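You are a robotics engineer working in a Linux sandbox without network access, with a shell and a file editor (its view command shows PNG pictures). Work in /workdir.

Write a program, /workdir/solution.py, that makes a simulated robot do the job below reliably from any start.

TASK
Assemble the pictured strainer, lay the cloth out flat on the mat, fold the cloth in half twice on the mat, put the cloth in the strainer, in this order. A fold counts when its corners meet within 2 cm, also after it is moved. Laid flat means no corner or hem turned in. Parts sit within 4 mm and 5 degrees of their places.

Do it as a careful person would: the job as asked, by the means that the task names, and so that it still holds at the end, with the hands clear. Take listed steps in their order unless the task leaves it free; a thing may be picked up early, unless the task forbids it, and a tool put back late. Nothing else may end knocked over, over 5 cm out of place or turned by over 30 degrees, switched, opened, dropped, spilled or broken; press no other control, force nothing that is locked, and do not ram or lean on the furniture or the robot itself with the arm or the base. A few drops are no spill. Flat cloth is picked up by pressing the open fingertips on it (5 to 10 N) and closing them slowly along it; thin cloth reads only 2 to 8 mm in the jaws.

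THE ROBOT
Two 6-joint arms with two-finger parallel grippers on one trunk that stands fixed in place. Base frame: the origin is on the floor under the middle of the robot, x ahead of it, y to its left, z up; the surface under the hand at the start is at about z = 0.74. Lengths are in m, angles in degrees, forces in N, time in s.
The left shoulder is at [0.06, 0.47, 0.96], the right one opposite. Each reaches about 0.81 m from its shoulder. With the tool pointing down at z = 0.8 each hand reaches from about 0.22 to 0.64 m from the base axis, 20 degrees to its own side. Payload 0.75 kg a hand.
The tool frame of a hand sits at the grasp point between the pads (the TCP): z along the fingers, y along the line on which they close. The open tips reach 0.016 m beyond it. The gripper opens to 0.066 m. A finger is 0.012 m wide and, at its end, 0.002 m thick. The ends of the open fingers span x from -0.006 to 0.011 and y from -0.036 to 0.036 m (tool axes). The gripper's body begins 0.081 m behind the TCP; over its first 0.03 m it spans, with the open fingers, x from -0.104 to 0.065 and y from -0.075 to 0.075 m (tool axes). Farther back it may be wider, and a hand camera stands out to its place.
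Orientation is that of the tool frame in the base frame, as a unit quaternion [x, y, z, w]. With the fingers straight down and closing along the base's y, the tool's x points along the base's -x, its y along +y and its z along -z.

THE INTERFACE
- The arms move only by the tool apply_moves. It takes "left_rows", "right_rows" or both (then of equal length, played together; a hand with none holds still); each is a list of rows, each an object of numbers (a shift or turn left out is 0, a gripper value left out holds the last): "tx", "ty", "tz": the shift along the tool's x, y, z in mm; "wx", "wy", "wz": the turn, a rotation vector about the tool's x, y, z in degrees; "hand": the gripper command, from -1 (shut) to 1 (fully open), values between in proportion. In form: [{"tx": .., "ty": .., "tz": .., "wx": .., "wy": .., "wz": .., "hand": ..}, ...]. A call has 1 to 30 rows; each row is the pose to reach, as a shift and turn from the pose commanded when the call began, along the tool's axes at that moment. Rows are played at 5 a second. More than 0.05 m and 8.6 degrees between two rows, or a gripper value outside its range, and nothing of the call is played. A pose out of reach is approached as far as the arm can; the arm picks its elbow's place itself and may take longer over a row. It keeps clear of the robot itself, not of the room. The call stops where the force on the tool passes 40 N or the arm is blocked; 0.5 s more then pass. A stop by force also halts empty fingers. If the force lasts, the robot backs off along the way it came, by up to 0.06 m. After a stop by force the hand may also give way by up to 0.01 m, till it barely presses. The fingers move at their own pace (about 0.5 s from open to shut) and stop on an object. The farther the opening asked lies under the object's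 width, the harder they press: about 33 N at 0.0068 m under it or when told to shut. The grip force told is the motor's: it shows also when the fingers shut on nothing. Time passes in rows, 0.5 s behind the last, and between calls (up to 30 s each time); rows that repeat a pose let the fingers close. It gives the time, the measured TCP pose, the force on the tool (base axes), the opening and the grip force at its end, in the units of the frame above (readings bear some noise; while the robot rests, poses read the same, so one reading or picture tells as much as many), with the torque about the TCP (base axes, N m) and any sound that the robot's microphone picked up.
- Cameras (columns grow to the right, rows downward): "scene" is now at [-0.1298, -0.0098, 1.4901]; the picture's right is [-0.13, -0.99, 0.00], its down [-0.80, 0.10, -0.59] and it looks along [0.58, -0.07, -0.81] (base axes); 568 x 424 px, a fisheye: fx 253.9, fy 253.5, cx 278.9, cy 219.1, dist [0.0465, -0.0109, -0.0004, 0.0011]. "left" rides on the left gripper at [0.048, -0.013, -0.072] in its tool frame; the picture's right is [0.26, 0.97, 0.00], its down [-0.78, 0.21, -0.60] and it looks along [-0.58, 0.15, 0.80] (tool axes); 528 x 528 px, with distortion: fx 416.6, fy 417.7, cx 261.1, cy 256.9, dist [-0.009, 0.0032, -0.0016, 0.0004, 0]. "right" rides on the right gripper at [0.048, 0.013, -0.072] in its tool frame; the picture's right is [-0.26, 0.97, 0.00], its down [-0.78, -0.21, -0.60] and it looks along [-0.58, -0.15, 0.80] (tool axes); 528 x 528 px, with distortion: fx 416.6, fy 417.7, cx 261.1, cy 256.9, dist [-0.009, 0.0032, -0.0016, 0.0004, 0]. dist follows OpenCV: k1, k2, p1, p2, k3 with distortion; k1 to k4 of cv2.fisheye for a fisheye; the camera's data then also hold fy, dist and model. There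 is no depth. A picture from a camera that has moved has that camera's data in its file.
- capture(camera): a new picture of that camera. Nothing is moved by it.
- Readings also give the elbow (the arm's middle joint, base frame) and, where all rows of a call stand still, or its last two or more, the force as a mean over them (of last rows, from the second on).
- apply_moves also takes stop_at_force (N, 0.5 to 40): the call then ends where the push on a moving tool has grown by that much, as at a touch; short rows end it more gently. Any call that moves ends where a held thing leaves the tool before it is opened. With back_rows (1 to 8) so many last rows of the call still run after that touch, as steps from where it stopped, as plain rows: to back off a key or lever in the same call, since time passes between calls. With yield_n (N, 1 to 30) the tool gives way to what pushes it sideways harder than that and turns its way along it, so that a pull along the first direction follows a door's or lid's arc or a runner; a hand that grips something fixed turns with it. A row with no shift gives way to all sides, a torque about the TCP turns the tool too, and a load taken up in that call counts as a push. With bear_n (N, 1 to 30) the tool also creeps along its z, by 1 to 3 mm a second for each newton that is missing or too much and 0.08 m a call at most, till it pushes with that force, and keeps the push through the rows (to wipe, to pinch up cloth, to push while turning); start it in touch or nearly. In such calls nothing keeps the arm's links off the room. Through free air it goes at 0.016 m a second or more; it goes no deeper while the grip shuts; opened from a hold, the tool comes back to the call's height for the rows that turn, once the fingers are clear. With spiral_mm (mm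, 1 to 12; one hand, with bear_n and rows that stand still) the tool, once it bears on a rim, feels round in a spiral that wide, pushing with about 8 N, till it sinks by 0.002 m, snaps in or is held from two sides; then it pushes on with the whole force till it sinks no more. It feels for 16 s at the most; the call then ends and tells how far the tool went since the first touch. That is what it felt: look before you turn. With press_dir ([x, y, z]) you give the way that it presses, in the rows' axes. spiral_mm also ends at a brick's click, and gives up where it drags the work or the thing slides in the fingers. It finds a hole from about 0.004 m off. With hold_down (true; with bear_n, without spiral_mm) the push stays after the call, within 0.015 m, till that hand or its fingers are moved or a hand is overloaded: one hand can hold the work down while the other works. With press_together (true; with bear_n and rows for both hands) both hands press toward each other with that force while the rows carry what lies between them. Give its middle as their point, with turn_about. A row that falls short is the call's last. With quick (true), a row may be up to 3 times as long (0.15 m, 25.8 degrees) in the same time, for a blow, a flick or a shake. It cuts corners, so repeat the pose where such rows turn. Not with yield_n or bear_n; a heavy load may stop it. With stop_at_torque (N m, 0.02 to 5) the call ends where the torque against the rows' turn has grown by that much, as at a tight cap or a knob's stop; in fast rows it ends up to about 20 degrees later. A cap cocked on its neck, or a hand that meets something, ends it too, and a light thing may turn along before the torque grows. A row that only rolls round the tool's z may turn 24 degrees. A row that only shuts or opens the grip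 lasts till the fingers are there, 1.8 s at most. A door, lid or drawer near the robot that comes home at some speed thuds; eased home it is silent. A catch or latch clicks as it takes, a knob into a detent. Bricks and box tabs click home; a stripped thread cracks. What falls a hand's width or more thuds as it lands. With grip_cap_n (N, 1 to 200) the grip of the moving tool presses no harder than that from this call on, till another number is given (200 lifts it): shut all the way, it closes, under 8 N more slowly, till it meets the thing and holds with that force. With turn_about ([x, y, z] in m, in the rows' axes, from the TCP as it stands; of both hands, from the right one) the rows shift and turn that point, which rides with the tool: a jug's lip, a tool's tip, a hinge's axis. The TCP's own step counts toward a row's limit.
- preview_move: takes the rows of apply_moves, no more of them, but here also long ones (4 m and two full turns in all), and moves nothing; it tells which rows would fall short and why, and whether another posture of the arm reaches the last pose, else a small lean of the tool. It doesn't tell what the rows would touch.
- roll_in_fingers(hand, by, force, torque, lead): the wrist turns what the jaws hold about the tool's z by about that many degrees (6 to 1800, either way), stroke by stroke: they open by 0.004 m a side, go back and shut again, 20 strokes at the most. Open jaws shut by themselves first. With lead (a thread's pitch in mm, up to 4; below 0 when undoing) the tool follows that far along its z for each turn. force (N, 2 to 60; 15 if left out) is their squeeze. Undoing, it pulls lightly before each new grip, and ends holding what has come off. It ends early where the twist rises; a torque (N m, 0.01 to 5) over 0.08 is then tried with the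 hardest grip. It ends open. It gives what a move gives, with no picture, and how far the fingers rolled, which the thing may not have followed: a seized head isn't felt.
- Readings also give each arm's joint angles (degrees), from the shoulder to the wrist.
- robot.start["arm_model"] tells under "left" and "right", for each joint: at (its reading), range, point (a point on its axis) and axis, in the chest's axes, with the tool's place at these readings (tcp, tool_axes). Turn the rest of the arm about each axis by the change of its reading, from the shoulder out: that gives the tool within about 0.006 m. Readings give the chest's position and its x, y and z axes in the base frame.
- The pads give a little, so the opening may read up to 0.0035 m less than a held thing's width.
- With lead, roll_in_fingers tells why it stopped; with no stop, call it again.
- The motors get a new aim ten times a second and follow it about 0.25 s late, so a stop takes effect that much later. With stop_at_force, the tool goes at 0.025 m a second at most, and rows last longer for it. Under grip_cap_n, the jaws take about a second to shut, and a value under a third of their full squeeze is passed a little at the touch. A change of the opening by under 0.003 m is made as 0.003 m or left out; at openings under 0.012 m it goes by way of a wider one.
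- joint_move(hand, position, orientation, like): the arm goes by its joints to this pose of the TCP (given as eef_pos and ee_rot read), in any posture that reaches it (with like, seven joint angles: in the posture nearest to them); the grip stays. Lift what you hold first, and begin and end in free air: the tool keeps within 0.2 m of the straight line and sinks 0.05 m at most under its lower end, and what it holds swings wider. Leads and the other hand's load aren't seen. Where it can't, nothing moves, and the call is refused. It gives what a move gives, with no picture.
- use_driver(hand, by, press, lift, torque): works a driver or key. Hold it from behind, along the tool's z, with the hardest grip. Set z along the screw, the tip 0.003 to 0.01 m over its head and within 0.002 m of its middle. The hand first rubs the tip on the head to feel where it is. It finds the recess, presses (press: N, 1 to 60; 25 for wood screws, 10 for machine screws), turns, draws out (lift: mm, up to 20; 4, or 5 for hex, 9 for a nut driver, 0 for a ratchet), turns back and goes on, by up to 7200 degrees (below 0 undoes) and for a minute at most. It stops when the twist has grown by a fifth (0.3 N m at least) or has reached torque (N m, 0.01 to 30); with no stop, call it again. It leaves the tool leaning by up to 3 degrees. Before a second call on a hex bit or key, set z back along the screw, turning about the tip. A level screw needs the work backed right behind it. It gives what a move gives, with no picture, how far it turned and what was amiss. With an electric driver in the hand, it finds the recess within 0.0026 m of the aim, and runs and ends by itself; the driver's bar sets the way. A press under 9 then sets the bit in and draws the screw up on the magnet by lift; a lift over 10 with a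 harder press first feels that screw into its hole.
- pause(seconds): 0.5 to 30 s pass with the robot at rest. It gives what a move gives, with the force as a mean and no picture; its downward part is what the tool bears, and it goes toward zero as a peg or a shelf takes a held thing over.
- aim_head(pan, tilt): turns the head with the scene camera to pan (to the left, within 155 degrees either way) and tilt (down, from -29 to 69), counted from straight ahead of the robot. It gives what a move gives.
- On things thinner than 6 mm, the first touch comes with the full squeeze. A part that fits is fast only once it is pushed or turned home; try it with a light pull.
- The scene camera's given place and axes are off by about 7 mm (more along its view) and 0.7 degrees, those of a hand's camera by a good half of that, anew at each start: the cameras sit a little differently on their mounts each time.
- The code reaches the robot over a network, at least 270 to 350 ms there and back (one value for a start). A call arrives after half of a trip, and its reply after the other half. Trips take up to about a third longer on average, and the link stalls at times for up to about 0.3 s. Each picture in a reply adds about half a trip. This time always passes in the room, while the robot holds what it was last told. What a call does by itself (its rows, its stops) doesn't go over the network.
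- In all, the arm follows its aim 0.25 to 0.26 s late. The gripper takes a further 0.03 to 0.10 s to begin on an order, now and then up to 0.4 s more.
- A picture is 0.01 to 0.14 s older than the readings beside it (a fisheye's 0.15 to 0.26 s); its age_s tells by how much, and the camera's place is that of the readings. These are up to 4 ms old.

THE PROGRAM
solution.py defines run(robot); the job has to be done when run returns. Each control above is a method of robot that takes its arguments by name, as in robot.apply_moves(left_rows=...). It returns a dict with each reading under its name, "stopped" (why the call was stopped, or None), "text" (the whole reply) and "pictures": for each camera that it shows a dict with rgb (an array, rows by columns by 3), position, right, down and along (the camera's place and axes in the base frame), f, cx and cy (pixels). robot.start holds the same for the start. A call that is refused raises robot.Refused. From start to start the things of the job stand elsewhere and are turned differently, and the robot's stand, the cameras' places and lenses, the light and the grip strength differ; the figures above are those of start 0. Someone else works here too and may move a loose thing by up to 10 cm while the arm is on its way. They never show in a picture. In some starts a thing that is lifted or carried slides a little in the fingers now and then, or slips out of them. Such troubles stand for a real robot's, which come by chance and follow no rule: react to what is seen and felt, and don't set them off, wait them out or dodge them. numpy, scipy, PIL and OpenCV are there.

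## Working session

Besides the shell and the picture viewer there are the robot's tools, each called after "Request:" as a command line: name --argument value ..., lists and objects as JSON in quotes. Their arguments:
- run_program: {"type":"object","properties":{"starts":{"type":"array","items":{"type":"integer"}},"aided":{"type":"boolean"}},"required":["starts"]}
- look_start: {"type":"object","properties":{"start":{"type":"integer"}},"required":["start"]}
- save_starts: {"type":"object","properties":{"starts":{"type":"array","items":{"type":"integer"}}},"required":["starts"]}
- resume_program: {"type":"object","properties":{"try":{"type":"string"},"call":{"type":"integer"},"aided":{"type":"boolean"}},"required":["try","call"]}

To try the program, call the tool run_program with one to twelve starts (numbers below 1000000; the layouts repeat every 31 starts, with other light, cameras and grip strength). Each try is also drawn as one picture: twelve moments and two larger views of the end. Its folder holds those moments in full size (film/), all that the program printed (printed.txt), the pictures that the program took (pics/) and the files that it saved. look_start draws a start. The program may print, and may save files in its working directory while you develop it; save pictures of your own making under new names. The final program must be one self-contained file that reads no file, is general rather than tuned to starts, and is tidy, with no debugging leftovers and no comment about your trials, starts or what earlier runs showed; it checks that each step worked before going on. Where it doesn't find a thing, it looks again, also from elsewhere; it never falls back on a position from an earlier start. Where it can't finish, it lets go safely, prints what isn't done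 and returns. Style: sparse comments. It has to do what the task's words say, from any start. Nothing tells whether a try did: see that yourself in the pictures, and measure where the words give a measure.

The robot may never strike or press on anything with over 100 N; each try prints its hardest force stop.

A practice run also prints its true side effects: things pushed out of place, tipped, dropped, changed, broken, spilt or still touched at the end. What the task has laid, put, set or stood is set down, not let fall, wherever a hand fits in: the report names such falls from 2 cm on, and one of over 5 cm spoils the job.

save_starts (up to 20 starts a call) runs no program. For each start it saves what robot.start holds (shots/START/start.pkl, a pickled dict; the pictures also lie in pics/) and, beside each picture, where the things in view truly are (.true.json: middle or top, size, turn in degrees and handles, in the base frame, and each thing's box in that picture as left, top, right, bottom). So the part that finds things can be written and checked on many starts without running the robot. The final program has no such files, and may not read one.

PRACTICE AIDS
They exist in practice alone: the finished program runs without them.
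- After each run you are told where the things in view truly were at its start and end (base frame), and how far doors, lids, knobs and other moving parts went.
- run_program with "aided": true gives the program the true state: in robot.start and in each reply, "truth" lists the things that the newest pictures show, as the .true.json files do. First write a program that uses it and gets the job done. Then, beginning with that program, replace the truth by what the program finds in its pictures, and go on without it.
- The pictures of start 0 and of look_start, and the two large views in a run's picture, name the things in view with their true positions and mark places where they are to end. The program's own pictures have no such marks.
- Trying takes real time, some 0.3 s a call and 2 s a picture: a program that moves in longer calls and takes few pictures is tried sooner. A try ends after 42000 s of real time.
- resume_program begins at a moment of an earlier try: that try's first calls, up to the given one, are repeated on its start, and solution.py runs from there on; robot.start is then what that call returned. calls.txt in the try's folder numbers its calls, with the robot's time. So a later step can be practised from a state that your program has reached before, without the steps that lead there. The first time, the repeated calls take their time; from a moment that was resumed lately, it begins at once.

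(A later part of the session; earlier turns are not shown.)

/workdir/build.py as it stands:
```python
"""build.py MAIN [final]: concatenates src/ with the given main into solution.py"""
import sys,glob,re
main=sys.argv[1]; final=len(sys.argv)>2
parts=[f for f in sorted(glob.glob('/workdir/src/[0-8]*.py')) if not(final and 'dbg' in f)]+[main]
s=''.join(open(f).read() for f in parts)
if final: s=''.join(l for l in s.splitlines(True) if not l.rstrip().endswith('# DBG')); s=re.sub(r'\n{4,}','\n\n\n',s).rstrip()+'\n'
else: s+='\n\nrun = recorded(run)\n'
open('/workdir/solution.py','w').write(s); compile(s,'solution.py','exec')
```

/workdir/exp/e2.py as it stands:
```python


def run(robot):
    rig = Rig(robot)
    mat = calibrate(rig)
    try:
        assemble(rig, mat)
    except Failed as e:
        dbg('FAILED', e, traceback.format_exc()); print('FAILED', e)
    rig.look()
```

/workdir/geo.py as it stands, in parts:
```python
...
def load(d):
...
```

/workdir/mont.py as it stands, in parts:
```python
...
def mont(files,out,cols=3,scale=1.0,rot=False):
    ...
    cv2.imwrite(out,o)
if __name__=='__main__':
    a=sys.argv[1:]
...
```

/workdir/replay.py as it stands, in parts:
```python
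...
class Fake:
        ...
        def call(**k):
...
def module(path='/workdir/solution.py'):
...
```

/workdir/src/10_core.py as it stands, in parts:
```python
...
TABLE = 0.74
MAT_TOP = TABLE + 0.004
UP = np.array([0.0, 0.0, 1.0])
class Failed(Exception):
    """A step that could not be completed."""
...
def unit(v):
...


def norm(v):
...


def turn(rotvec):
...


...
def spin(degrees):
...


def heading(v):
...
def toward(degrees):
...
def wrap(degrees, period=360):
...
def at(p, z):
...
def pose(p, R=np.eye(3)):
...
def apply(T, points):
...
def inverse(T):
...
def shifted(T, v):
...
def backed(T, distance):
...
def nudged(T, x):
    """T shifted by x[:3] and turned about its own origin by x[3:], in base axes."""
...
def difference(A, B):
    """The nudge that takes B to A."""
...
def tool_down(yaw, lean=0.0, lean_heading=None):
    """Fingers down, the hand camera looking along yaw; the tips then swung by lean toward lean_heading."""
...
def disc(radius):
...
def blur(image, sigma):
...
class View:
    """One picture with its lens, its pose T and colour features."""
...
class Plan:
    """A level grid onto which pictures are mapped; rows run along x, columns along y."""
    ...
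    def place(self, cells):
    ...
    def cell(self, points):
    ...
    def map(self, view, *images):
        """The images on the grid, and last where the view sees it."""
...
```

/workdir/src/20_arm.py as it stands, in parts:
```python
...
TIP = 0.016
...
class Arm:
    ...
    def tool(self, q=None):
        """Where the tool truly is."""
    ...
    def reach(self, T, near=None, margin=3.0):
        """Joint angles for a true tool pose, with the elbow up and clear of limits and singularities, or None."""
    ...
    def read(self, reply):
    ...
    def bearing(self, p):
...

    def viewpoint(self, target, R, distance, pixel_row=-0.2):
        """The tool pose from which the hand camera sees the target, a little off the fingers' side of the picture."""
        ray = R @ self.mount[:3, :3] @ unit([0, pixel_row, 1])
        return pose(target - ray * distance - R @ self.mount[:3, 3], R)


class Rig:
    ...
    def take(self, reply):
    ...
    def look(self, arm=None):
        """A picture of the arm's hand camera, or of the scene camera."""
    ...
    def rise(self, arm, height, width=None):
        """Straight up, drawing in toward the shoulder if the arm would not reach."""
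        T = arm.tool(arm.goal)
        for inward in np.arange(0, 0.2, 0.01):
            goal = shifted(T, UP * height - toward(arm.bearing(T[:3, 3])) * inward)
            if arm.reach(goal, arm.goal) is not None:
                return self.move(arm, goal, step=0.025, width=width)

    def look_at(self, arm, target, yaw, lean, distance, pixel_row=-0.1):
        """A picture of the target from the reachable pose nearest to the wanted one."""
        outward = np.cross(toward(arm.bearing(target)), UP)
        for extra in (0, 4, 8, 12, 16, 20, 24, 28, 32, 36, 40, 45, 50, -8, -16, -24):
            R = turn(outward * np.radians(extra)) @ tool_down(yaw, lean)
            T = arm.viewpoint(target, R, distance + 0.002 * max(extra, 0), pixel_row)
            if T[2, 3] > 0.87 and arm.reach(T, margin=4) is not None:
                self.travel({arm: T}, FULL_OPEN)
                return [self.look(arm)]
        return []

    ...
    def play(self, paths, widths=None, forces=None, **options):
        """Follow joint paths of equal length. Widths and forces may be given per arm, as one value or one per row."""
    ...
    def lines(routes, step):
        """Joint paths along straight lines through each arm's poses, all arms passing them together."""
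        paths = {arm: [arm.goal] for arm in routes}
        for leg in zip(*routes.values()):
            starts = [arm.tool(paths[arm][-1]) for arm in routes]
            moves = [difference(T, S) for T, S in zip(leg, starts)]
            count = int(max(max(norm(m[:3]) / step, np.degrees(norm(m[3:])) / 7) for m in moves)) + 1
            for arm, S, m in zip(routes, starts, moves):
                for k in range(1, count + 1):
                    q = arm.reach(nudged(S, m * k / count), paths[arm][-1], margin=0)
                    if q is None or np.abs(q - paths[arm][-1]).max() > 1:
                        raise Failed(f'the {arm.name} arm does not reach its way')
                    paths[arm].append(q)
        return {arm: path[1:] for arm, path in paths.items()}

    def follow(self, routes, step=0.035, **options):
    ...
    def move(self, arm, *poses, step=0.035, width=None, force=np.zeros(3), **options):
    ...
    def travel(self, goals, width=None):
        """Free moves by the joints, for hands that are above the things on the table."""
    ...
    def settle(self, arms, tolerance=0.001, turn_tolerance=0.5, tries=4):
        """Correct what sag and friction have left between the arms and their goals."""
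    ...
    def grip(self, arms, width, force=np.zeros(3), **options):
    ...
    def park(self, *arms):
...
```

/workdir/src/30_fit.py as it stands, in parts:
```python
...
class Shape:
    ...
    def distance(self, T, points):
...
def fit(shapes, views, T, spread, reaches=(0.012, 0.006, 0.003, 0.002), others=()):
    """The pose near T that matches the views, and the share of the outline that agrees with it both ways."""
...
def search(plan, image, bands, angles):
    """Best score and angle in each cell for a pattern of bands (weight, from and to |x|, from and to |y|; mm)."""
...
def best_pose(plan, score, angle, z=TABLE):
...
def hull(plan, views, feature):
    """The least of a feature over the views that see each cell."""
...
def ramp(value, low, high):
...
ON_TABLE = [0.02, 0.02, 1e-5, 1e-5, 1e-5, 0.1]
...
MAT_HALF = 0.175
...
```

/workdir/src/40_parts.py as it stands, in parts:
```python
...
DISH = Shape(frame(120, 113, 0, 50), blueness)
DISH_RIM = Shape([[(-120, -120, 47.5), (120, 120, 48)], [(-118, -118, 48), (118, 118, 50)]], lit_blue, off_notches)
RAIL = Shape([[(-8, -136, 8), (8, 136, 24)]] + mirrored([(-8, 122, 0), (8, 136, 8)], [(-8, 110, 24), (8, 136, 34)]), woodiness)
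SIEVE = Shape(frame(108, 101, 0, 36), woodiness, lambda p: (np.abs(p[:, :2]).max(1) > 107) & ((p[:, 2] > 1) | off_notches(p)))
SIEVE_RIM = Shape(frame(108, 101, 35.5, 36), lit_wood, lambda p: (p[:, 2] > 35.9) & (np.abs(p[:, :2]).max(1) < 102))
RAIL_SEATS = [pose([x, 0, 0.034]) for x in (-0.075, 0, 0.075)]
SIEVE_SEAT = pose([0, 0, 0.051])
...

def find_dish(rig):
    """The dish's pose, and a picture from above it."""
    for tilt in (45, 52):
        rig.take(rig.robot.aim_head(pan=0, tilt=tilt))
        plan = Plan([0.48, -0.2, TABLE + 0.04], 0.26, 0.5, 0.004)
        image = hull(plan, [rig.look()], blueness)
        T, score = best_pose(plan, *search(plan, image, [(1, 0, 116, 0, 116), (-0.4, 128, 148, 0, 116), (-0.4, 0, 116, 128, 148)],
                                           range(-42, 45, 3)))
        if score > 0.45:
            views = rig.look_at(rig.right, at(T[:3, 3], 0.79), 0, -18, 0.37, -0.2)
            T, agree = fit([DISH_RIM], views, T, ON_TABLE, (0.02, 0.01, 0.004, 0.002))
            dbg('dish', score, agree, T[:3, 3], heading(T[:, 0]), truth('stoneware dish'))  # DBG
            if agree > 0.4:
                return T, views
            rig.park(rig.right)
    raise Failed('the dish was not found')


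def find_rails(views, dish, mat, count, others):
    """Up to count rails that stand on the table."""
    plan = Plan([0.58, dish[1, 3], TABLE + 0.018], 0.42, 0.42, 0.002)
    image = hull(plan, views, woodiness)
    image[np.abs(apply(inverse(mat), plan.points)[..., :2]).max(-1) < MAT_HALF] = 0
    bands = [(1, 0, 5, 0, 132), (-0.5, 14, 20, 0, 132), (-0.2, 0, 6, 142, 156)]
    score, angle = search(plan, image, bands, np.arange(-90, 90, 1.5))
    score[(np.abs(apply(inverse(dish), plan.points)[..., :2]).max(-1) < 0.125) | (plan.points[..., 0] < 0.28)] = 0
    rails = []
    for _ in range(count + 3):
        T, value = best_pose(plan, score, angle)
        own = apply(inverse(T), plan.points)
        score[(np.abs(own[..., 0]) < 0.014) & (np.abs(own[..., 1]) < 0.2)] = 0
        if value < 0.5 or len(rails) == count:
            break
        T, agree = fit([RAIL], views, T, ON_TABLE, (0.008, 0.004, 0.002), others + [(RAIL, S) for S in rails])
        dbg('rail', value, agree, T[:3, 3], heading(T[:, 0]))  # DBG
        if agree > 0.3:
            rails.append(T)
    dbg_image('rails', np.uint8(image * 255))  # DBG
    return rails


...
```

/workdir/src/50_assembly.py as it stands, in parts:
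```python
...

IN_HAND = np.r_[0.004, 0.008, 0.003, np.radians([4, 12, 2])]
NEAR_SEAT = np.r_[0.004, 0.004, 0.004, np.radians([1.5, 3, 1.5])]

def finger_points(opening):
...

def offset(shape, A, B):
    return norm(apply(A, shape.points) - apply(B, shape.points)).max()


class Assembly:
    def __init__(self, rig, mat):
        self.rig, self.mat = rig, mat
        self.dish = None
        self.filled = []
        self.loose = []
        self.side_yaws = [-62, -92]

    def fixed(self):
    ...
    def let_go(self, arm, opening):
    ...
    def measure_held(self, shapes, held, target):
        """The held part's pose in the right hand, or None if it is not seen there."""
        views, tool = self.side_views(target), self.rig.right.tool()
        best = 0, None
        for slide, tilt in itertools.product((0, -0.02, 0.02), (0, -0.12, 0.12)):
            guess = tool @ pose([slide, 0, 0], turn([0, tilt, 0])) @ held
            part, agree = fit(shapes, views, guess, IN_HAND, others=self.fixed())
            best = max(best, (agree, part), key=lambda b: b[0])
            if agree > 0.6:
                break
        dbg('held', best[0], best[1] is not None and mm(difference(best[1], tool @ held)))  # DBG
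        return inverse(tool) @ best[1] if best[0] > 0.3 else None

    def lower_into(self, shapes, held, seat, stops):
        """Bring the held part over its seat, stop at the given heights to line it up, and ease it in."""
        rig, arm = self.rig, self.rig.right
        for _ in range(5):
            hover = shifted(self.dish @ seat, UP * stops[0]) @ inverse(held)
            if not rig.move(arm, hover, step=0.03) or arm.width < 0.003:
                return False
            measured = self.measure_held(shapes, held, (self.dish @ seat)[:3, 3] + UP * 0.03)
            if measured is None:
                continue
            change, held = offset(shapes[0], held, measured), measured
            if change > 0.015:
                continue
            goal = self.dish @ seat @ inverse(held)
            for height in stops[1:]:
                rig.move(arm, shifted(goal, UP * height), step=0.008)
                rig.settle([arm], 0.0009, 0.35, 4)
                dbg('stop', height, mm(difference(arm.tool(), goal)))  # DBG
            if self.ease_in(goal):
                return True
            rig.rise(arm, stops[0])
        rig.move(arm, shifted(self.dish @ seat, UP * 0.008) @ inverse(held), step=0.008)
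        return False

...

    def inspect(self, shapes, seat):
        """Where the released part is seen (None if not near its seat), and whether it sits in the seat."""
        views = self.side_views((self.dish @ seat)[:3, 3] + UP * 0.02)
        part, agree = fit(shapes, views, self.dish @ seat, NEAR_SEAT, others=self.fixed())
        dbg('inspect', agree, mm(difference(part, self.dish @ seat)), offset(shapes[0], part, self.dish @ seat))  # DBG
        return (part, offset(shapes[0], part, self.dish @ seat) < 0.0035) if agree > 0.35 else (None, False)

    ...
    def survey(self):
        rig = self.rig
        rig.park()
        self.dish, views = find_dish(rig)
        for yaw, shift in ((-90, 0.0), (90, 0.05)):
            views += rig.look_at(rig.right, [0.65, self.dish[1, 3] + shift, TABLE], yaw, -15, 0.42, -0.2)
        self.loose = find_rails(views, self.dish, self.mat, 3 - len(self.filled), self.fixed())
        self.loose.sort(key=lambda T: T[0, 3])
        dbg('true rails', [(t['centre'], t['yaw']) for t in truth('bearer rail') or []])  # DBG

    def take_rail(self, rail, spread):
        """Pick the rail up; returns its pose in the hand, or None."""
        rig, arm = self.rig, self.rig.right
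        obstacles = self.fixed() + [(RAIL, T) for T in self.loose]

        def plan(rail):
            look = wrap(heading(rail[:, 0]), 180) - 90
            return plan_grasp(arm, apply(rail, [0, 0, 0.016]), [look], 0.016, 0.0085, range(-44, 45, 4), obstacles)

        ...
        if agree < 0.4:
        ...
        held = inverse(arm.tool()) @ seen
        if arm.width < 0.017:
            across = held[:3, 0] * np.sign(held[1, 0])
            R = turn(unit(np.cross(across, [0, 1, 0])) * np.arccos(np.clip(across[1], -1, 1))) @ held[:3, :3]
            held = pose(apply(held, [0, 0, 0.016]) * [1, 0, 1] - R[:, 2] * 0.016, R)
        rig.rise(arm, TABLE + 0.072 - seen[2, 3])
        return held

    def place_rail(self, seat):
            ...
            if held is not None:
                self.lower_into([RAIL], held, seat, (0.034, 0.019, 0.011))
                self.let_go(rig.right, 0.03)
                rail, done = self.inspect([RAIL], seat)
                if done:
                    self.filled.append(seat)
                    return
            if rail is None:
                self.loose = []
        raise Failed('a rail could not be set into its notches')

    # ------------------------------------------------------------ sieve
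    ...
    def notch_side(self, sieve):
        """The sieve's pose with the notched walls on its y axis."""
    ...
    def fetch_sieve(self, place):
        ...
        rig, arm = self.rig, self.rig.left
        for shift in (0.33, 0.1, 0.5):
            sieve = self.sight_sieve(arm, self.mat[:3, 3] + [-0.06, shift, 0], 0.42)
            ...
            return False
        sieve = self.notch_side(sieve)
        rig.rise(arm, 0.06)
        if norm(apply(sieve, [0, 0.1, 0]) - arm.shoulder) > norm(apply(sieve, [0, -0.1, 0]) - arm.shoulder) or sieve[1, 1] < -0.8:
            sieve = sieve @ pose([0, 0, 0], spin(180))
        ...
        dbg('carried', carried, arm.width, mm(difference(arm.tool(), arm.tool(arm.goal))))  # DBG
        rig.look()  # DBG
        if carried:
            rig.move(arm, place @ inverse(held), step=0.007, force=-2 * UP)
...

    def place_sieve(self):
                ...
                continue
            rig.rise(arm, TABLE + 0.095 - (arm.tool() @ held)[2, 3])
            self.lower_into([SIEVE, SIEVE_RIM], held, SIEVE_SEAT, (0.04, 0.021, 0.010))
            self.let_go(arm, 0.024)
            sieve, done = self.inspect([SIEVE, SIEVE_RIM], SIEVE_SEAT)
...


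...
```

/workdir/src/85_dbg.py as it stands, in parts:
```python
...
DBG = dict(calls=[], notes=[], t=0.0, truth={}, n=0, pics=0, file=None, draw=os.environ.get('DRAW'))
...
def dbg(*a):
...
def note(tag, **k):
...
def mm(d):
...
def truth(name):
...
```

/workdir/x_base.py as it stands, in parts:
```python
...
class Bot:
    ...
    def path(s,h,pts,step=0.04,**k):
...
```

View /workdir/v/a.png

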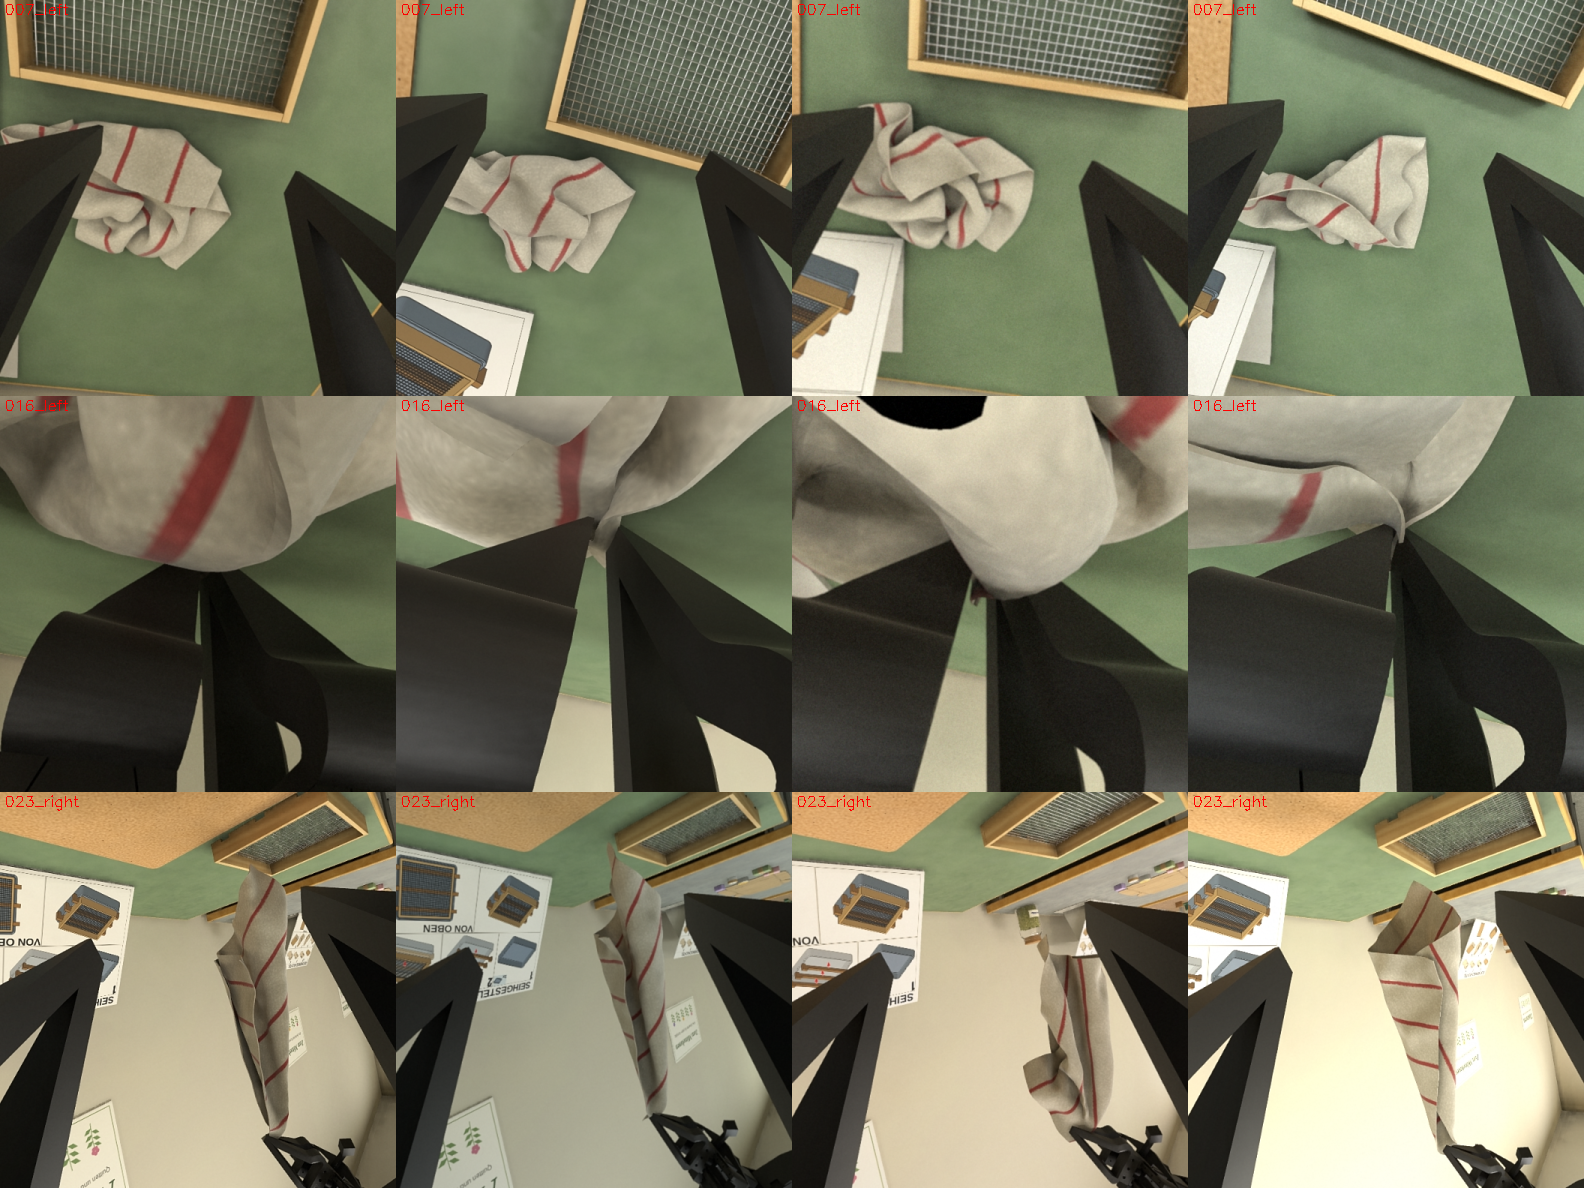

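```bash
cd /workdir && cat > pv.py <<'E'
"""pv.py cols scale [-r] RUN:i,j,k-l ... -> v/a.png (pictures by their index in dbg.txt)"""
import sys,glob,os,cv2,numpy as np
from mont import mont
def pics(run):
    return [f for f in sorted(glob.glob(f'/workdir/runs/{run}/pics/*.png'),key=lambda f:int(os.path.basename(f).split('_')[0])) if not os.path.basename(f).startswith('000_')]
if __name__=='__main__':
    a=sys.argv[1:]; rot='-r' in a; a=[x for x in a if x!='-r']; ims=[]
    for spec in a[2:]:
        run,idx=spec.split(':'); P=pics(run)
        for part in idx.split(','):
            lo,_,hi=part.partition('~')
            for i in range(int(lo),int(hi or lo)+1):
                if i>len(P): continue
                f=P[i-1 if i>0 else i]; im=cv2.imread(f)
                if rot and 'scene' not in f: im=cv2.rotate(im,cv2.ROTATE_180)
                if 'scene' in f: im=cv2.resize(im[70:290,150:414],None,fx=2,fy=2,interpolation=cv2.INTER_CUBIC)
                im=np.ascontiguousarray(im); cv2.putText(im,f'{run[4:].replace("start","s")} p{i}',(4,24),0,0.9,(0,0,255),2); ims.append(im)
    mont(ims,'/workdir/v/a.png',int(a[0]),float(a[1]))
E
python3 pv.py 3 0.9 -r 008_start1:36,46 008_start11:44~46 008_start10:58
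```

```text
(no output)
```

View /workdir/v/a.png

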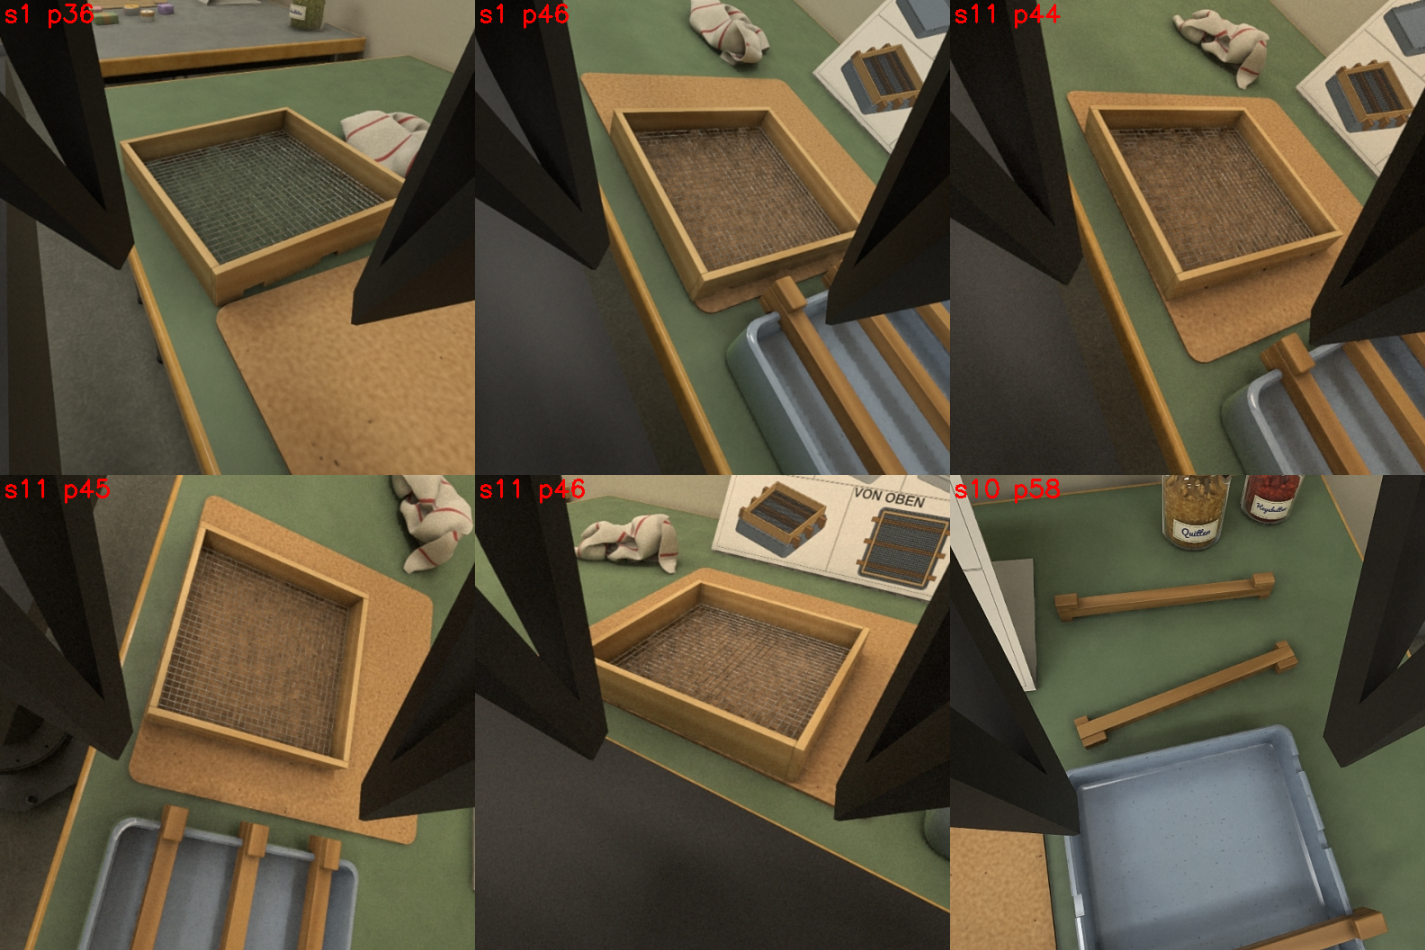

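```bash
cd /workdir && cat > an8.py <<'E'
import cv2,numpy as np
from mont import mont
ims=[]
for f in ['runs/004_start1/pics/007_left.png','runs/004_start5/pics/007_left.png','runs/004_start3/pics/007_left.png']:
    im=cv2.imread(f); L=np.log(cv2.GaussianBlur(im.astype(np.float32),(0,0),0.8)+4)
    a=L[...,2]-L[...,1]; b=L[...,0]-L[...,1]
    H=np.histogram2d(b.ravel(),a.ravel(),bins=(132,132),range=((-0.9,0.3),(-0.3,1.1)))[0]
    H=cv2.resize(np.uint8(np.clip(np.log1p(H)*40,0,255)),(528,528),interpolation=cv2.INTER_NEAREST); H=cv2.cvtColor(H,cv2.COLOR_GRAY2BGR)
    for v in np.arange(-0.8,0.3,0.2): y=int((v+0.9)/1.2*528); cv2.putText(H,f'{v:.1f}',(0,y+4),0,0.4,(0,255,255)); H[y,30::6]=(0,255,255)
    for v in np.arange(-0.2,1.1,0.2): x=int((v+0.3)/1.4*528); cv2.putText(H,f'{v:.1f}',(x-10,520),0,0.4,(0,255,255)); H[::6,x]=(0,255,255)
    ims.append(H)
g=[cv2.imread('runs/008_start3/film/'+f) for f in sorted(__import__('os').listdir('runs/008_start3/film'))[:1]]
mont(ims,'v/a.png',3,0.9)
E
python3 an8.py; ls runs/008_start3/film
```

```text
00_0s.png
01_14s.png
02_46s.png
03_68s.png
04_91s.png
05_114s.png
06_141s.png
07_167s.png
08_211s.png
09_248s.png
10_296s.png
11_327s.png
```

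View /workdir/v/a.png

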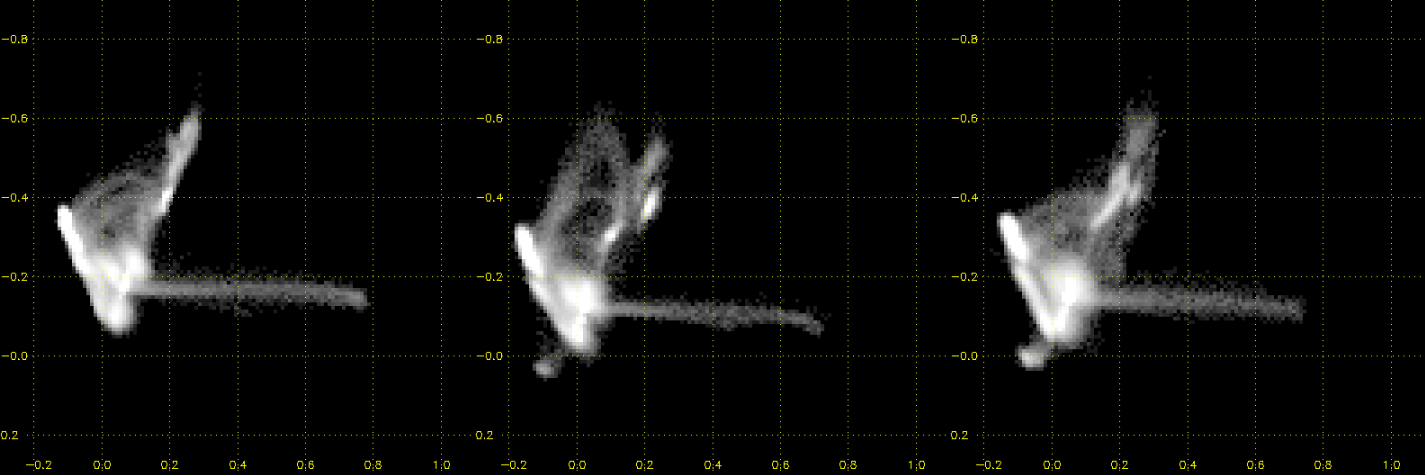

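```bash
cd /workdir && cp -r src src_v008 && python3 - <<'E'
import re
def sub(f,a,b):
    s=open(f).read(); assert s.count(a)==1,(f,a,s.count(a)); open(f,'w').write(s.replace(a,b))
f='src/20_arm.py'
sub(f,'''                    q = arm.reach(nudged(S, m * k / count), paths[arm][-1], margin=0)
                    if q is None or np.abs(q - paths[arm][-1]).max() > 1:
''','''                    T = nudged(S, m * k / count)
                    ways = (arm.reach(arm.drawn_in(T, inward), paths[arm][-1], margin=0) for inward in np.arange(0, 0.08, 0.003))
                    q = next((q for q in ways if q is not None), None)
                    if q is None or np.abs(q - paths[arm][-1]).max() > 1:
''')
sub(f,'''    def viewpoint(self''','''    def drawn_in(self, T, distance):
        return shifted(T, -toward(self.bearing(T[:3, 3])) * distance)

    def leaned_out(self, R, p, degrees):
        return turn(np.cross(toward(self.bearing(p)), UP) * np.radians(degrees)) @ R

    def viewpoint(self''')
sub(f,'''            goal = shifted(T, UP * height - toward(arm.bearing(T[:3, 3])) * inward)
''','''            goal = arm.drawn_in(shifted(T, UP * height), inward)
''')
sub(f,'''        outward = np.cross(toward(arm.bearing(target)), UP)
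''','')
sub(f,"R = turn(outward * np.radians(extra)) @ tool_down(yaw, lean)","R = arm.leaned_out(tool_down(yaw, lean), target, extra)")

f='src/40_parts.py'
s=open(f).read(); a=s.index('def find_dish'); b=s.index('def find_rails')
s=s[:a]+'''def dish_in(views, centre, half_x, half_y):
    plan = Plan(at(centre, TABLE + 0.04), half_x, half_y, 0.004)
    image = cv2.morphologyEx(hull(plan, views, blueness), cv2.MORPH_CLOSE, disc(5))
    bands = [(1, 0, 116, 0, 116), (-0.4, 128, 148, 0, 116), (-0.4, 0, 116, 128, 148)]
    return best_pose(plan, *search(plan, image, bands, range(-42, 45, 3)))


def find_dish(rig, rails):
    """The dish's pose, and a picture from above it. The rails are those seated on it."""
    for tilt in (45, 52):
        rig.take(rig.robot.aim_head(pan=0, tilt=tilt))
        T, score = dish_in([rig.look()], [0.48, -0.2], 0.26, 0.5)
        if score > 0.3:
            views = rig.look_at(rig.right, at(T[:3, 3], 0.79), 0, -18, 0.37, -0.2)
            guesses = [shifted(T, [dx, 0, 0]) for dx in ((0, -0.03, 0.03, -0.06, 0.06) if rails else (0,))]
            T, agree = max((fit([DISH_RIM], views, S, ON_TABLE, (0.02, 0.01, 0.004, 0.002), [(RAIL, S @ seat) for seat in rails])
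                            for S in guesses), key=lambda found: found[1])
            dbg('dish', score, agree, T[:3, 3], heading(T[:, 0]), truth('stoneware dish'))  # DBG
            if agree > 0.4:
                return T, views
            rig.park(rig.right)
    raise Failed('the dish was not found')


'''+s[b:]
open(f,'w').write(s)

f='src/50_assembly.py'
sub(f,"self.dish, views = find_dish(rig)","self.dish, views = find_dish(rig, self.filled)")
sub(f,"IN_HAND = np.r_[0.004, 0.008, 0.003, np.radians([4, 12, 2])]\nNEAR_SEAT = np.r_[0.004, 0.004, 0.004, np.radians([1.5, 3, 1.5])]",
"SQUARE_IN_HAND = np.r_[0.004, 0.008, 0.003, np.radians([4, 0.5, 2])]\nIN_HAND = np.r_[0.004, 0.008, 0.003, np.radians([4, 12, 2])]\nNEAR_SEAT = np.r_[0.004, 0.004, 0.004, np.radians([2, 6, 1.5])]")
sub(f,"            part, agree = fit(shapes, views, guess, IN_HAND, others=self.fixed())",
"            part, agree = fit(shapes, views, guess, SQUARE_IN_HAND if square else IN_HAND, others=self.fixed())")
sub(f,"        best = 0, None\n        for slide","        best, square = (0, None), shapes == [RAIL] and self.rig.right.width < 0.0165\n        if square:\n            held = squared(held)\n        for slide")
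sub(f,'''        if arm.width < 0.017:
            across = held[:3, 0] * np.sign(held[1, 0])
            R = turn(unit(np.cross(across, [0, 1, 0])) * np.arccos(np.clip(across[1], -1, 1))) @ held[:3, :3]
            held = pose(apply(held, [0, 0, 0.016]) * [1, 0, 1] - R[:, 2] * 0.016, R)
        rig.rise(arm, TABLE + 0.072 - seen[2, 3])
        return held
''','''        if rig.rise(arm, TABLE + 0.072 - seen[2, 3]):
            return squared(held) if arm.width < 0.0165 else held
''')
sub(f,'''def offset(shape''','''def squared(held):
    """A held rail's pose once its sides lie flat against the pads."""
    across = held[:3, 0] * np.sign(held[1, 0])
    R = turn(unit(np.cross(across, [0, 1, 0])) * np.arccos(np.clip(across[1], -1, 1))) @ held[:3, :3]
    return pose(apply(held, [0, 0, 0.016]) * [1, 0, 1] - R[:, 2] * 0.016, R)


def offset(shape''')
s=open(f).read(); a=s.index('    def lower_into'); b=s.index('    def inspect')
s=s[:a]+'''    def lower_into(self, shapes, held, seat, hover):
        """Bring the held part over its seat, line it up and ease it in. False if it left the hand on the way."""
        rig, arm = self.rig, self.rig.right
        for _ in range(4):
            if not rig.move(arm, shifted(self.dish @ seat, UP * hover) @ inverse(held), step=0.03) or arm.width < 0.003:
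                return False
            measured = self.measure_held(shapes, held, (self.dish @ seat)[:3, 3] + UP * 0.03)
            if measured is None:
                continue
            change, held = offset(shapes[0], held, measured), measured
            if change > 0.015:
                continue
            rig.move(arm, shifted(self.dish @ seat, UP * 0.02) @ inverse(held), step=0.008)
            rig.settle([arm], 0.0009, 0.35, 3)
            if self.ease_in(held, self.dish @ seat):
                return True
            rig.rise(arm, hover)
        return rig.move(arm, shifted(self.dish @ seat, UP * 0.009) @ inverse(held), step=0.008)

    def ease_in(self, held, seat):
        """Down by a few millimetres at a time, with a wiggle that grows while the part is held up."""
        rig, arm = self.rig, self.rig.right
        height, stuck = 0.0155, 0
        for _ in range(14):
            level = shifted(seat, UP * max(height - 0.003, -0.001))
            size = 1 + 0.4 * stuck
            wiggle = [(0, 0, 0), (1.8, 0, 0), (0, 1, 0.7), (-1.8, 0, 0), (0, -1, -0.7), (0, 0, 0)]
            poses = [nudged(level, size * np.array([x / 1000, y / 1000, 0, 0, 0, np.radians(a)])) for x, y, a in wiggle]
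            if not rig.move(arm, *(T @ inverse(held) for T in poses), step=0.01) or arm.width < 0.003:
                return False
            before, height = height, (arm.tool() @ held)[2, 3] - seat[2, 3]
            dbg('eased', stuck, mm(difference(arm.tool() @ held, seat)))  # DBG
            if max(before, height) < 0.002 or (before < 0.003 and height < 0.001):
                return True
            stuck = stuck + 1 if before - height < 0.001 else 0
            if stuck > 3:
                return height < 0.003
        return False

'''+s[b:]
s=s.replace('''                self.lower_into([RAIL], held, seat, (0.034, 0.019, 0.011))
''','''                self.lower_into([RAIL], held, seat, 0.034)
''').replace("SIEVE_SEAT, (0.04, 0.021, 0.010))","SIEVE_SEAT, 0.04)")
s=s.replace('''        sieve = self.notch_side(sieve)
        rig.rise(arm, 0.06)
''','''        if self.notch_heading is None:
            sieve = self.notch_side(sieve)
            rig.rise(arm, 0.06)
        elif abs(wrap(heading(sieve[:, 0]) - self.notch_heading, 180)) > 45:
            sieve = sieve @ pose([0, 0, 0], spin(90))
''').replace("        self.loose = []\n        self.side_yaws","        self.loose = []\n        self.notch_heading = None\n        self.side_yaws")
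s=s.replace('''        rig.look()  # DBG
        if carried:''','''        self.notch_heading = heading((arm.tool() @ held)[:, 0])
        if carried:''')
s=s.replace("        for shift in (0.33, 0.1, 0.5):","        for shift in (0.33, 0.1, 0.5) if self.notch_heading is None else (0.05, 0.33, 0.5):")
s=s.replace('''            rig.rise(arm, TABLE + 0.095 - (arm.tool() @ held)[2, 3])
            self.lower_into([SIEVE, SIEVE_RIM], held, SIEVE_SEAT, 0.04)
''','''            if rig.rise(arm, TABLE + 0.095 - (arm.tool() @ held)[2, 3]):
                self.lower_into([SIEVE, SIEVE_RIM], held, SIEVE_SEAT, 0.04)
''')
s=s.replace('''                if done:
                    self.filled.append(seat)
                    return
            if rail is None:
                self.loose = []
''','''                if done:
                    self.filled.append(seat)
                    return
            if rail is None:
                self.let_go(rig.right, 0.03)
                self.loose = []
''')
open(f,'w').write(s)
E
python3 build.py exp/e2.py && cat > t4.py <<'E'
import replay,pickle,numpy as np,cv2,sys
from pv import pics
m=replay.module()
def views(run):
    """all pictures of a run as calibrated Views (index from 1)"""
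    start,calls,notes=pickle.load(open(f'/workdir/runs/{run}/log.pkl','rb'))
    P=pics(run); metas=[(c,p) for call in calls if not isinstance(call[2],str) for c,p in call[2]['pictures'].items()]
    N={k['index']:k for t,n,k in notes if t=='view'}
    class R: pass
    V={}
    def get(i,balance=1,hidden=None):
        p=dict(metas[i-1][1]); p['rgb']=cv2.imread(P[i-1])[...,::-1].copy()
        v=m.View(p,balance,hidden); v.T=N[i]['T']; v.name=metas[i-1][0]; v.index=i; v.cloth=N[i].get('cloth'); return v
    return get,notes,calls
if __name__=='__main__':
    get,notes,calls=views('008_start10')
    for i in (57,59):
        T,score=m.dish_in([get(i)],[0.48,-0.2],0.26,0.5); print(T[:3,3],score)
        for dx in (0,-0.03,0.03,-0.06,0.06):
            S=m.shifted(T,[dx,0,0]); F,a=m.fit([m.DISH_RIM],[get(i+1)],S,m.ON_TABLE,(0.02,0.01,0.004,0.002),[(m.RAIL,S@m.RAIL_SEATS[0])]); print(dx,F[:3,3],a)
E
python3 t4.py
```

```text
[ 0.404 -0.38   0.74 ] 0.75469345
0 [ 0.397  -0.3771  0.74  ] 0.9827586206896551
-0.03 [ 0.397  -0.3771  0.74  ] 1.0
0.03 [ 0.4517 -0.377   0.74  ] 0.32
-0.06 [ 0.344  -0.3768  0.74  ] 0.0
0.06 [ 0.4517 -0.377   0.74  ] 0.32
[ 0.404 -0.376  0.74 ] 0.74943423
0 [ 0.397  -0.3768  0.74  ] 1.0
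-0.03 [ 0.397  -0.3768  0.74  ] 1.0
0.03 [ 0.4515 -0.3766  0.74  ] 0.35294117647058826
-0.06 [ 0.344  -0.3765  0.74  ] 0.0
0.06 [ 0.4516 -0.3766  0.74  ] 0.35294117647058826
```

```bash
cd /workdir && cat > src/60_cloth_vision.py <<'E'


# ---------------------------------------------------------------- seeing the cloth

SIDE = 0.26


def linen(view):
    return ramp(view.blue, -0.34, -0.25) * ramp(view.red, -0.07, -0.01) * ramp(view.blue, 0.03, -0.02) * ~view.dark


def stripes(view):
    return ramp(view.red, 0.2, 0.5) * ramp(view.blue, -0.36, -0.26) * ~view.dark


class Sight:
    """The cloth's footprint as the views show it."""

    def __init__(self, views, centre, half=0.3, step=0.001):
        self.views = views
        self.plan = plan = Plan(at(centre, MAT_TOP + 0.001), half, half, step)
        mask = (blur(hull(plan, views, linen), 1) > 0.5).astype(np.uint8)
        mask = cv2.morphologyEx(cv2.morphologyEx(mask, cv2.MORPH_OPEN, disc(2)), cv2.MORPH_CLOSE, disc(3))
        red = np.max([value * seen for value, seen in (plan.map(view, stripes(view)) for view in views)], 0)
        count, labels = cv2.connectedComponents(mask)
        weights = np.bincount(labels.ravel(), red.ravel() * mask.ravel(), count)
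        self.mask = (labels == np.argmax(weights)) & (mask > 0)
        contours = cv2.findContours(self.mask.astype(np.uint8), cv2.RETR_EXTERNAL, cv2.CHAIN_APPROX_NONE)[0]
        self.outline = plan.place(contours[0][:, 0, ::-1]) if contours else np.zeros((0, 3))
        self.points = plan.points[self.mask]
        dbg_sight(self)  # DBG

    def inward(self, p, radius=0.03):
        near = self.points[norm(self.points[:, :2] - p[:2]) < radius]
        return unit(at(near.mean(0) - p, 0))
E
cat > src/70_cloth.py <<'E'


# ---------------------------------------------------------------- handling the cloth

PRESS = 6.0
HAND_BODY = np.array([[x, y * side, -0.081] for x, y in ((0.035, 0.075), (-0.035, 0.075), (0, 0.075), (0.065, 0.03), (-0.104, 0.03),
                                                         (0.065, 0), (-0.104, 0), (-0.07, 0.03)) for side in (1, -1)])


def tips(T):
    return apply(T, [0, 0, TIP])


def hand_pose(arm, tip, R):
    """The tool pose with the fingertips at tip, leaned outward as far as it takes to reach there."""
    for extra in range(0, 62, 2):
        S = arm.leaned_out(R, tip, extra)
        T = pose(tip - S[:, 2] * TIP, S)
        if arm.reach(T, margin=2) is not None:
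            return T
    raise Failed(f'the {arm.name} arm does not reach the cloth\'s place')


class Handling:
    def __init__(self, rig, mat, sieve):
        self.rig, self.mat, self.sieve = rig, mat, sieve
        self.middle = mat[:3, 3]
        dish = sieve @ inverse(SIEVE_SEAT)
        self.obstacles = [(DISH, dish), (SIEVE, sieve)] + [(RAIL, dish @ seat) for seat in RAIL_SEATS]
        self.yaw = {}

    def ground(self, p):
        return MAT_TOP if np.abs(apply(inverse(self.mat), p)[:2]).max() < MAT_HALF else TABLE

    def look(self, centre, arms):
        views = []
        for arm in arms:
            views += self.rig.look_at(arm, at(centre, MAT_TOP), arm.bearing(centre), -12, 0.42, -0.15)
        return Sight(views, centre)

    def plan_pinch(self, arm, point, closing, opening, slack=15, turn_to=0):
        """Cost, tool pose and yaw for fingertips that close level along the heading closing."""
        best = np.inf, None, None
        for swerve, flip, lean in itertools.product(sorted(np.arange(-slack, slack + 1, 7.5), key=abs), (90, -90),
                                                    sorted(range(-40, 41, 5), key=abs)):
            yaw = closing + swerve + flip
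            cost = abs(swerve) / 10 + abs(lean) / 15 + max(abs(wrap(yaw + a - arm.bearing(point))) for a in (0, turn_to)) / 120
            if cost >= best[0]:
                continue
            R = tool_down(yaw, lean)
            T = pose(at(point, self.ground(point) + 0.006 * abs(R[2, 0])) - R[:, 2] * TIP, R)
            if any(arm.reach(S, margin=2) is None for S in (T, backed(T, 0.06))):
                continue
            body = apply(T, np.r_[HAND_BODY, finger_points(opening)[16:]])
            room = min([shape.distance(S, body) for shape, S in self.obstacles] + [body[:len(HAND_BODY), 2].min() - MAT_TOP])
            cost += 400 * max(0, 0.008 - room)
            if cost < best[0]:
                best = cost, T, yaw
        return best

    def pinch(self, grips, opening, press=PRESS):
        """Press the open fingertips down at the given poses and close them slowly."""
        rig, arms = self.rig, list(grips)
        rig.travel({arm: backed(T, 0.06) for arm, T in grips.items()}, opening)
        rig.follow({arm: [backed(T, 0.014)] for arm, T in grips.items()}, 0.02)
        rig.settle(arms, 0.002, 1, 2)
        forces = {arm: -press * UP for arm in arms}
        rig.follow({arm: [T] for arm, T in grips.items()}, 0.006, forces=forces)
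        dbg('pressed', [(arm.name, mm(difference(arm.tool(), T)), last_force(arm)) for arm, T in grips.items()])  # DBG
        rig.play({arm: [arm.goal] * 3 for arm in arms}, {arm: opening * np.array([0.6, 0.3, 0]) for arm in arms}, forces)
        dbg('pinched', [(arm.name, arm.width, mm(difference(arm.tool(), T))[:3], last_force(arm)) for arm, T in grips.items()])  # DBG
        return all(arm.width > 0.0005 for arm in arms)

    def carry(self, routes, step=0.025):
        """Take the fingertips of each arm through its points."""
        return self.rig.follow({arm: [hand_pose(arm, np.array(p, float), tool_down(self.yaw[arm])) for p in route]
                                for arm, route in routes.items()}, step)

    def release(self, arms, away=np.zeros(3), opening=0.026):
        rig = self.rig
        rig.grip(arms, opening)
        rig.follow({arm: [arm.drawn_in(shifted(arm.tool(arm.goal), away + UP * 0.025), 0),
                          arm.drawn_in(shifted(arm.tool(arm.goal), away + UP * 0.11), 0.03)] for arm in arms}, 0.02)
E
cat >> src/85_dbg.py <<'E'


def last_force(arm):
    return [c for c in DBG['calls'] if not isinstance(c[2], str)][-1][2].get(arm.name + '_ft_force')


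def dbg_sight(s):
    note('sight', views=[v.index for v in s.views], centre=s.plan.points[s.plan.shape[0] // 2, s.plan.shape[1] // 2], cloth=DBG['truth'].get('cloth'))
    if DBG['draw']:
        ims = []
        for v in s.views:
            rgb, seen = s.plan.map(v, v.rgb)
            im = np.ascontiguousarray(np.uint8(np.clip(rgb * seen[..., None], 0, 255))[..., ::-1])
            c = np.round(s.plan.cell(s.outline)).astype(int)
            im[c[:, 0], c[:, 1]] = (255, 0, 0)
            ims.append(im[::-1, ::-1])
        cv2.imwrite(f"{DBG['draw']}/sight_{DBG['pics']:03d}.png", np.hstack(ims))
E
python3 - <<'E'
import pickle,numpy as np
sig={s:pickle.load(open(f'/workdir/shots/{s}/start.pkl','rb')) for s in range(16)}
print({s:tuple(np.round(v['left_eef_pos'],3)) for s,v in sig.items()}.__repr__().replace('np.float64',''))
import json
for s in range(16):
    t={x['name']:x for x in json.load(open(f'/workdir/shots/{s}/pics/000_scene.true.json'))['things']}
    print(s,t.get('mat',{}).get('top'),t.get('cloth',{}).get('own_corners'))
E
```

```text
{0: ((0.275), (0.09), (1.066)), 1: ((0.363), (0.208), (1.044)), 2: ((0.418), (0.251), (0.985)), 3: ((0.281), (0.069), (1.068)), 4: ((0.328), (0.13), (0.984)), 5: ((0.343), (0.087), (1.006)), 6: ((0.333), (0.12), (1.039)), 7: ((0.328), (0.132), (1.026)), 8: ((0.275), (0.091), (1.062)), 9: ((0.324), (0.144), (1.061)), 10: ((0.336), (0.111), (1.033)), 11: ((0.355), (0.221), (1.027)), 12: ((0.374), (0.239), (0.985)), 13: ((0.322), (0.146), (1.0)), 14: ((0.321), (0.15), (1.04)), 15: ((0.261), (0.126), (1.073))}
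0 [0.453, -0.05, 0.744] [[0.647, 0.301, 0.741], [0.632, 0.202, 0.741], [0.604, 0.084, 0.748], [0.618, 0.283, 0.747]]
1 [0.453, 0.1, 0.744] [[0.677, 0.468, 0.742], [0.644, 0.372, 0.741], [0.53, 0.336, 0.741], [0.572, 0.469, 0.774]]
2 [0.453, 0.05, 0.744] [[0.643, 0.421, 0.741], [0.642, 0.331, 0.744], [0.532, 0.228, 0.742], [0.58, 0.382, 0.762]]
3 [0.453, -0.05, 0.744] [[0.668, 0.329, 0.741], [0.64, 0.242, 0.741], [0.576, 0.154, 0.741], [0.602, 0.232, 0.781]]
4 [0.453, 0.05, 0.744] [[0.682, 0.435, 0.741], [0.678, 0.334, 0.741], [0.567, 0.3, 0.741], [0.618, 0.408, 0.765]]
5 [0.453, -0.05, 0.744] [[0.661, 0.328, 0.741], [0.643, 0.229, 0.741], [0.601, 0.123, 0.746], [0.646, 0.312, 0.765]]
6 [0.453, -0.05, 0.744] [[0.685, 0.328, 0.741], [0.648, 0.24, 0.741], [0.573, 0.196, 0.749], [0.603, 0.341, 0.757]]
7 [0.453, -0.05, 0.744] [[0.646, 0.353, 0.741], [0.627, 0.245, 0.741], [0.562, 0.154, 0.741], [0.618, 0.323, 0.742]]
8 [0.453, -0.05, 0.744] [[0.646, 0.341, 0.741], [0.645, 0.252, 0.747], [0.518, 0.185, 0.741], [0.494, 0.319, 0.783]]
9 [0.453, 0.0, 0.744] [[0.647, 0.389, 0.741], [0.63, 0.29, 0.741], [0.591, 0.186, 0.766], [0.613, 0.357, 0.742]]
10 [0.453, -0.05, 0.744] [[0.682, 0.347, 0.741], [0.649, 0.247, 0.741], [0.588, 0.17, 0.761], [0.64, 0.342, 0.743]]
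11 [0.453, 0.05, 0.744] [[0.643, 0.438, 0.741], [0.619, 0.343, 0.741], [0.57, 0.251, 0.743], [0.612, 0.408, 0.742]]
12 [0.453, 0.05, 0.744] [[0.629, 0.476, 0.741], [0.616, 0.379, 0.741], [0.563, 0.301, 0.741], [0.611, 0.422, 0.762]]
13 [0.453, 0.05, 0.744] [[0.666, 0.402, 0.741], [0.634, 0.314, 0.741], [0.578, 0.258, 0.741], [0.609, 0.376, 0.766]]
14 [0.453, 0.05, 0.744] [[0.643, 0.421, 0.741], [0.642, 0.331, 0.744], [0.532, 0.228, 0.742], [0.58, 0.382, 0.762]]
15 [0.453, 0.0, 0.744] [[0.644, 0.415, 0.741], [0.633, 0.318, 0.746], [0.521, 0.264, 0.741], [0.547, 0.348, 0.784]]
```

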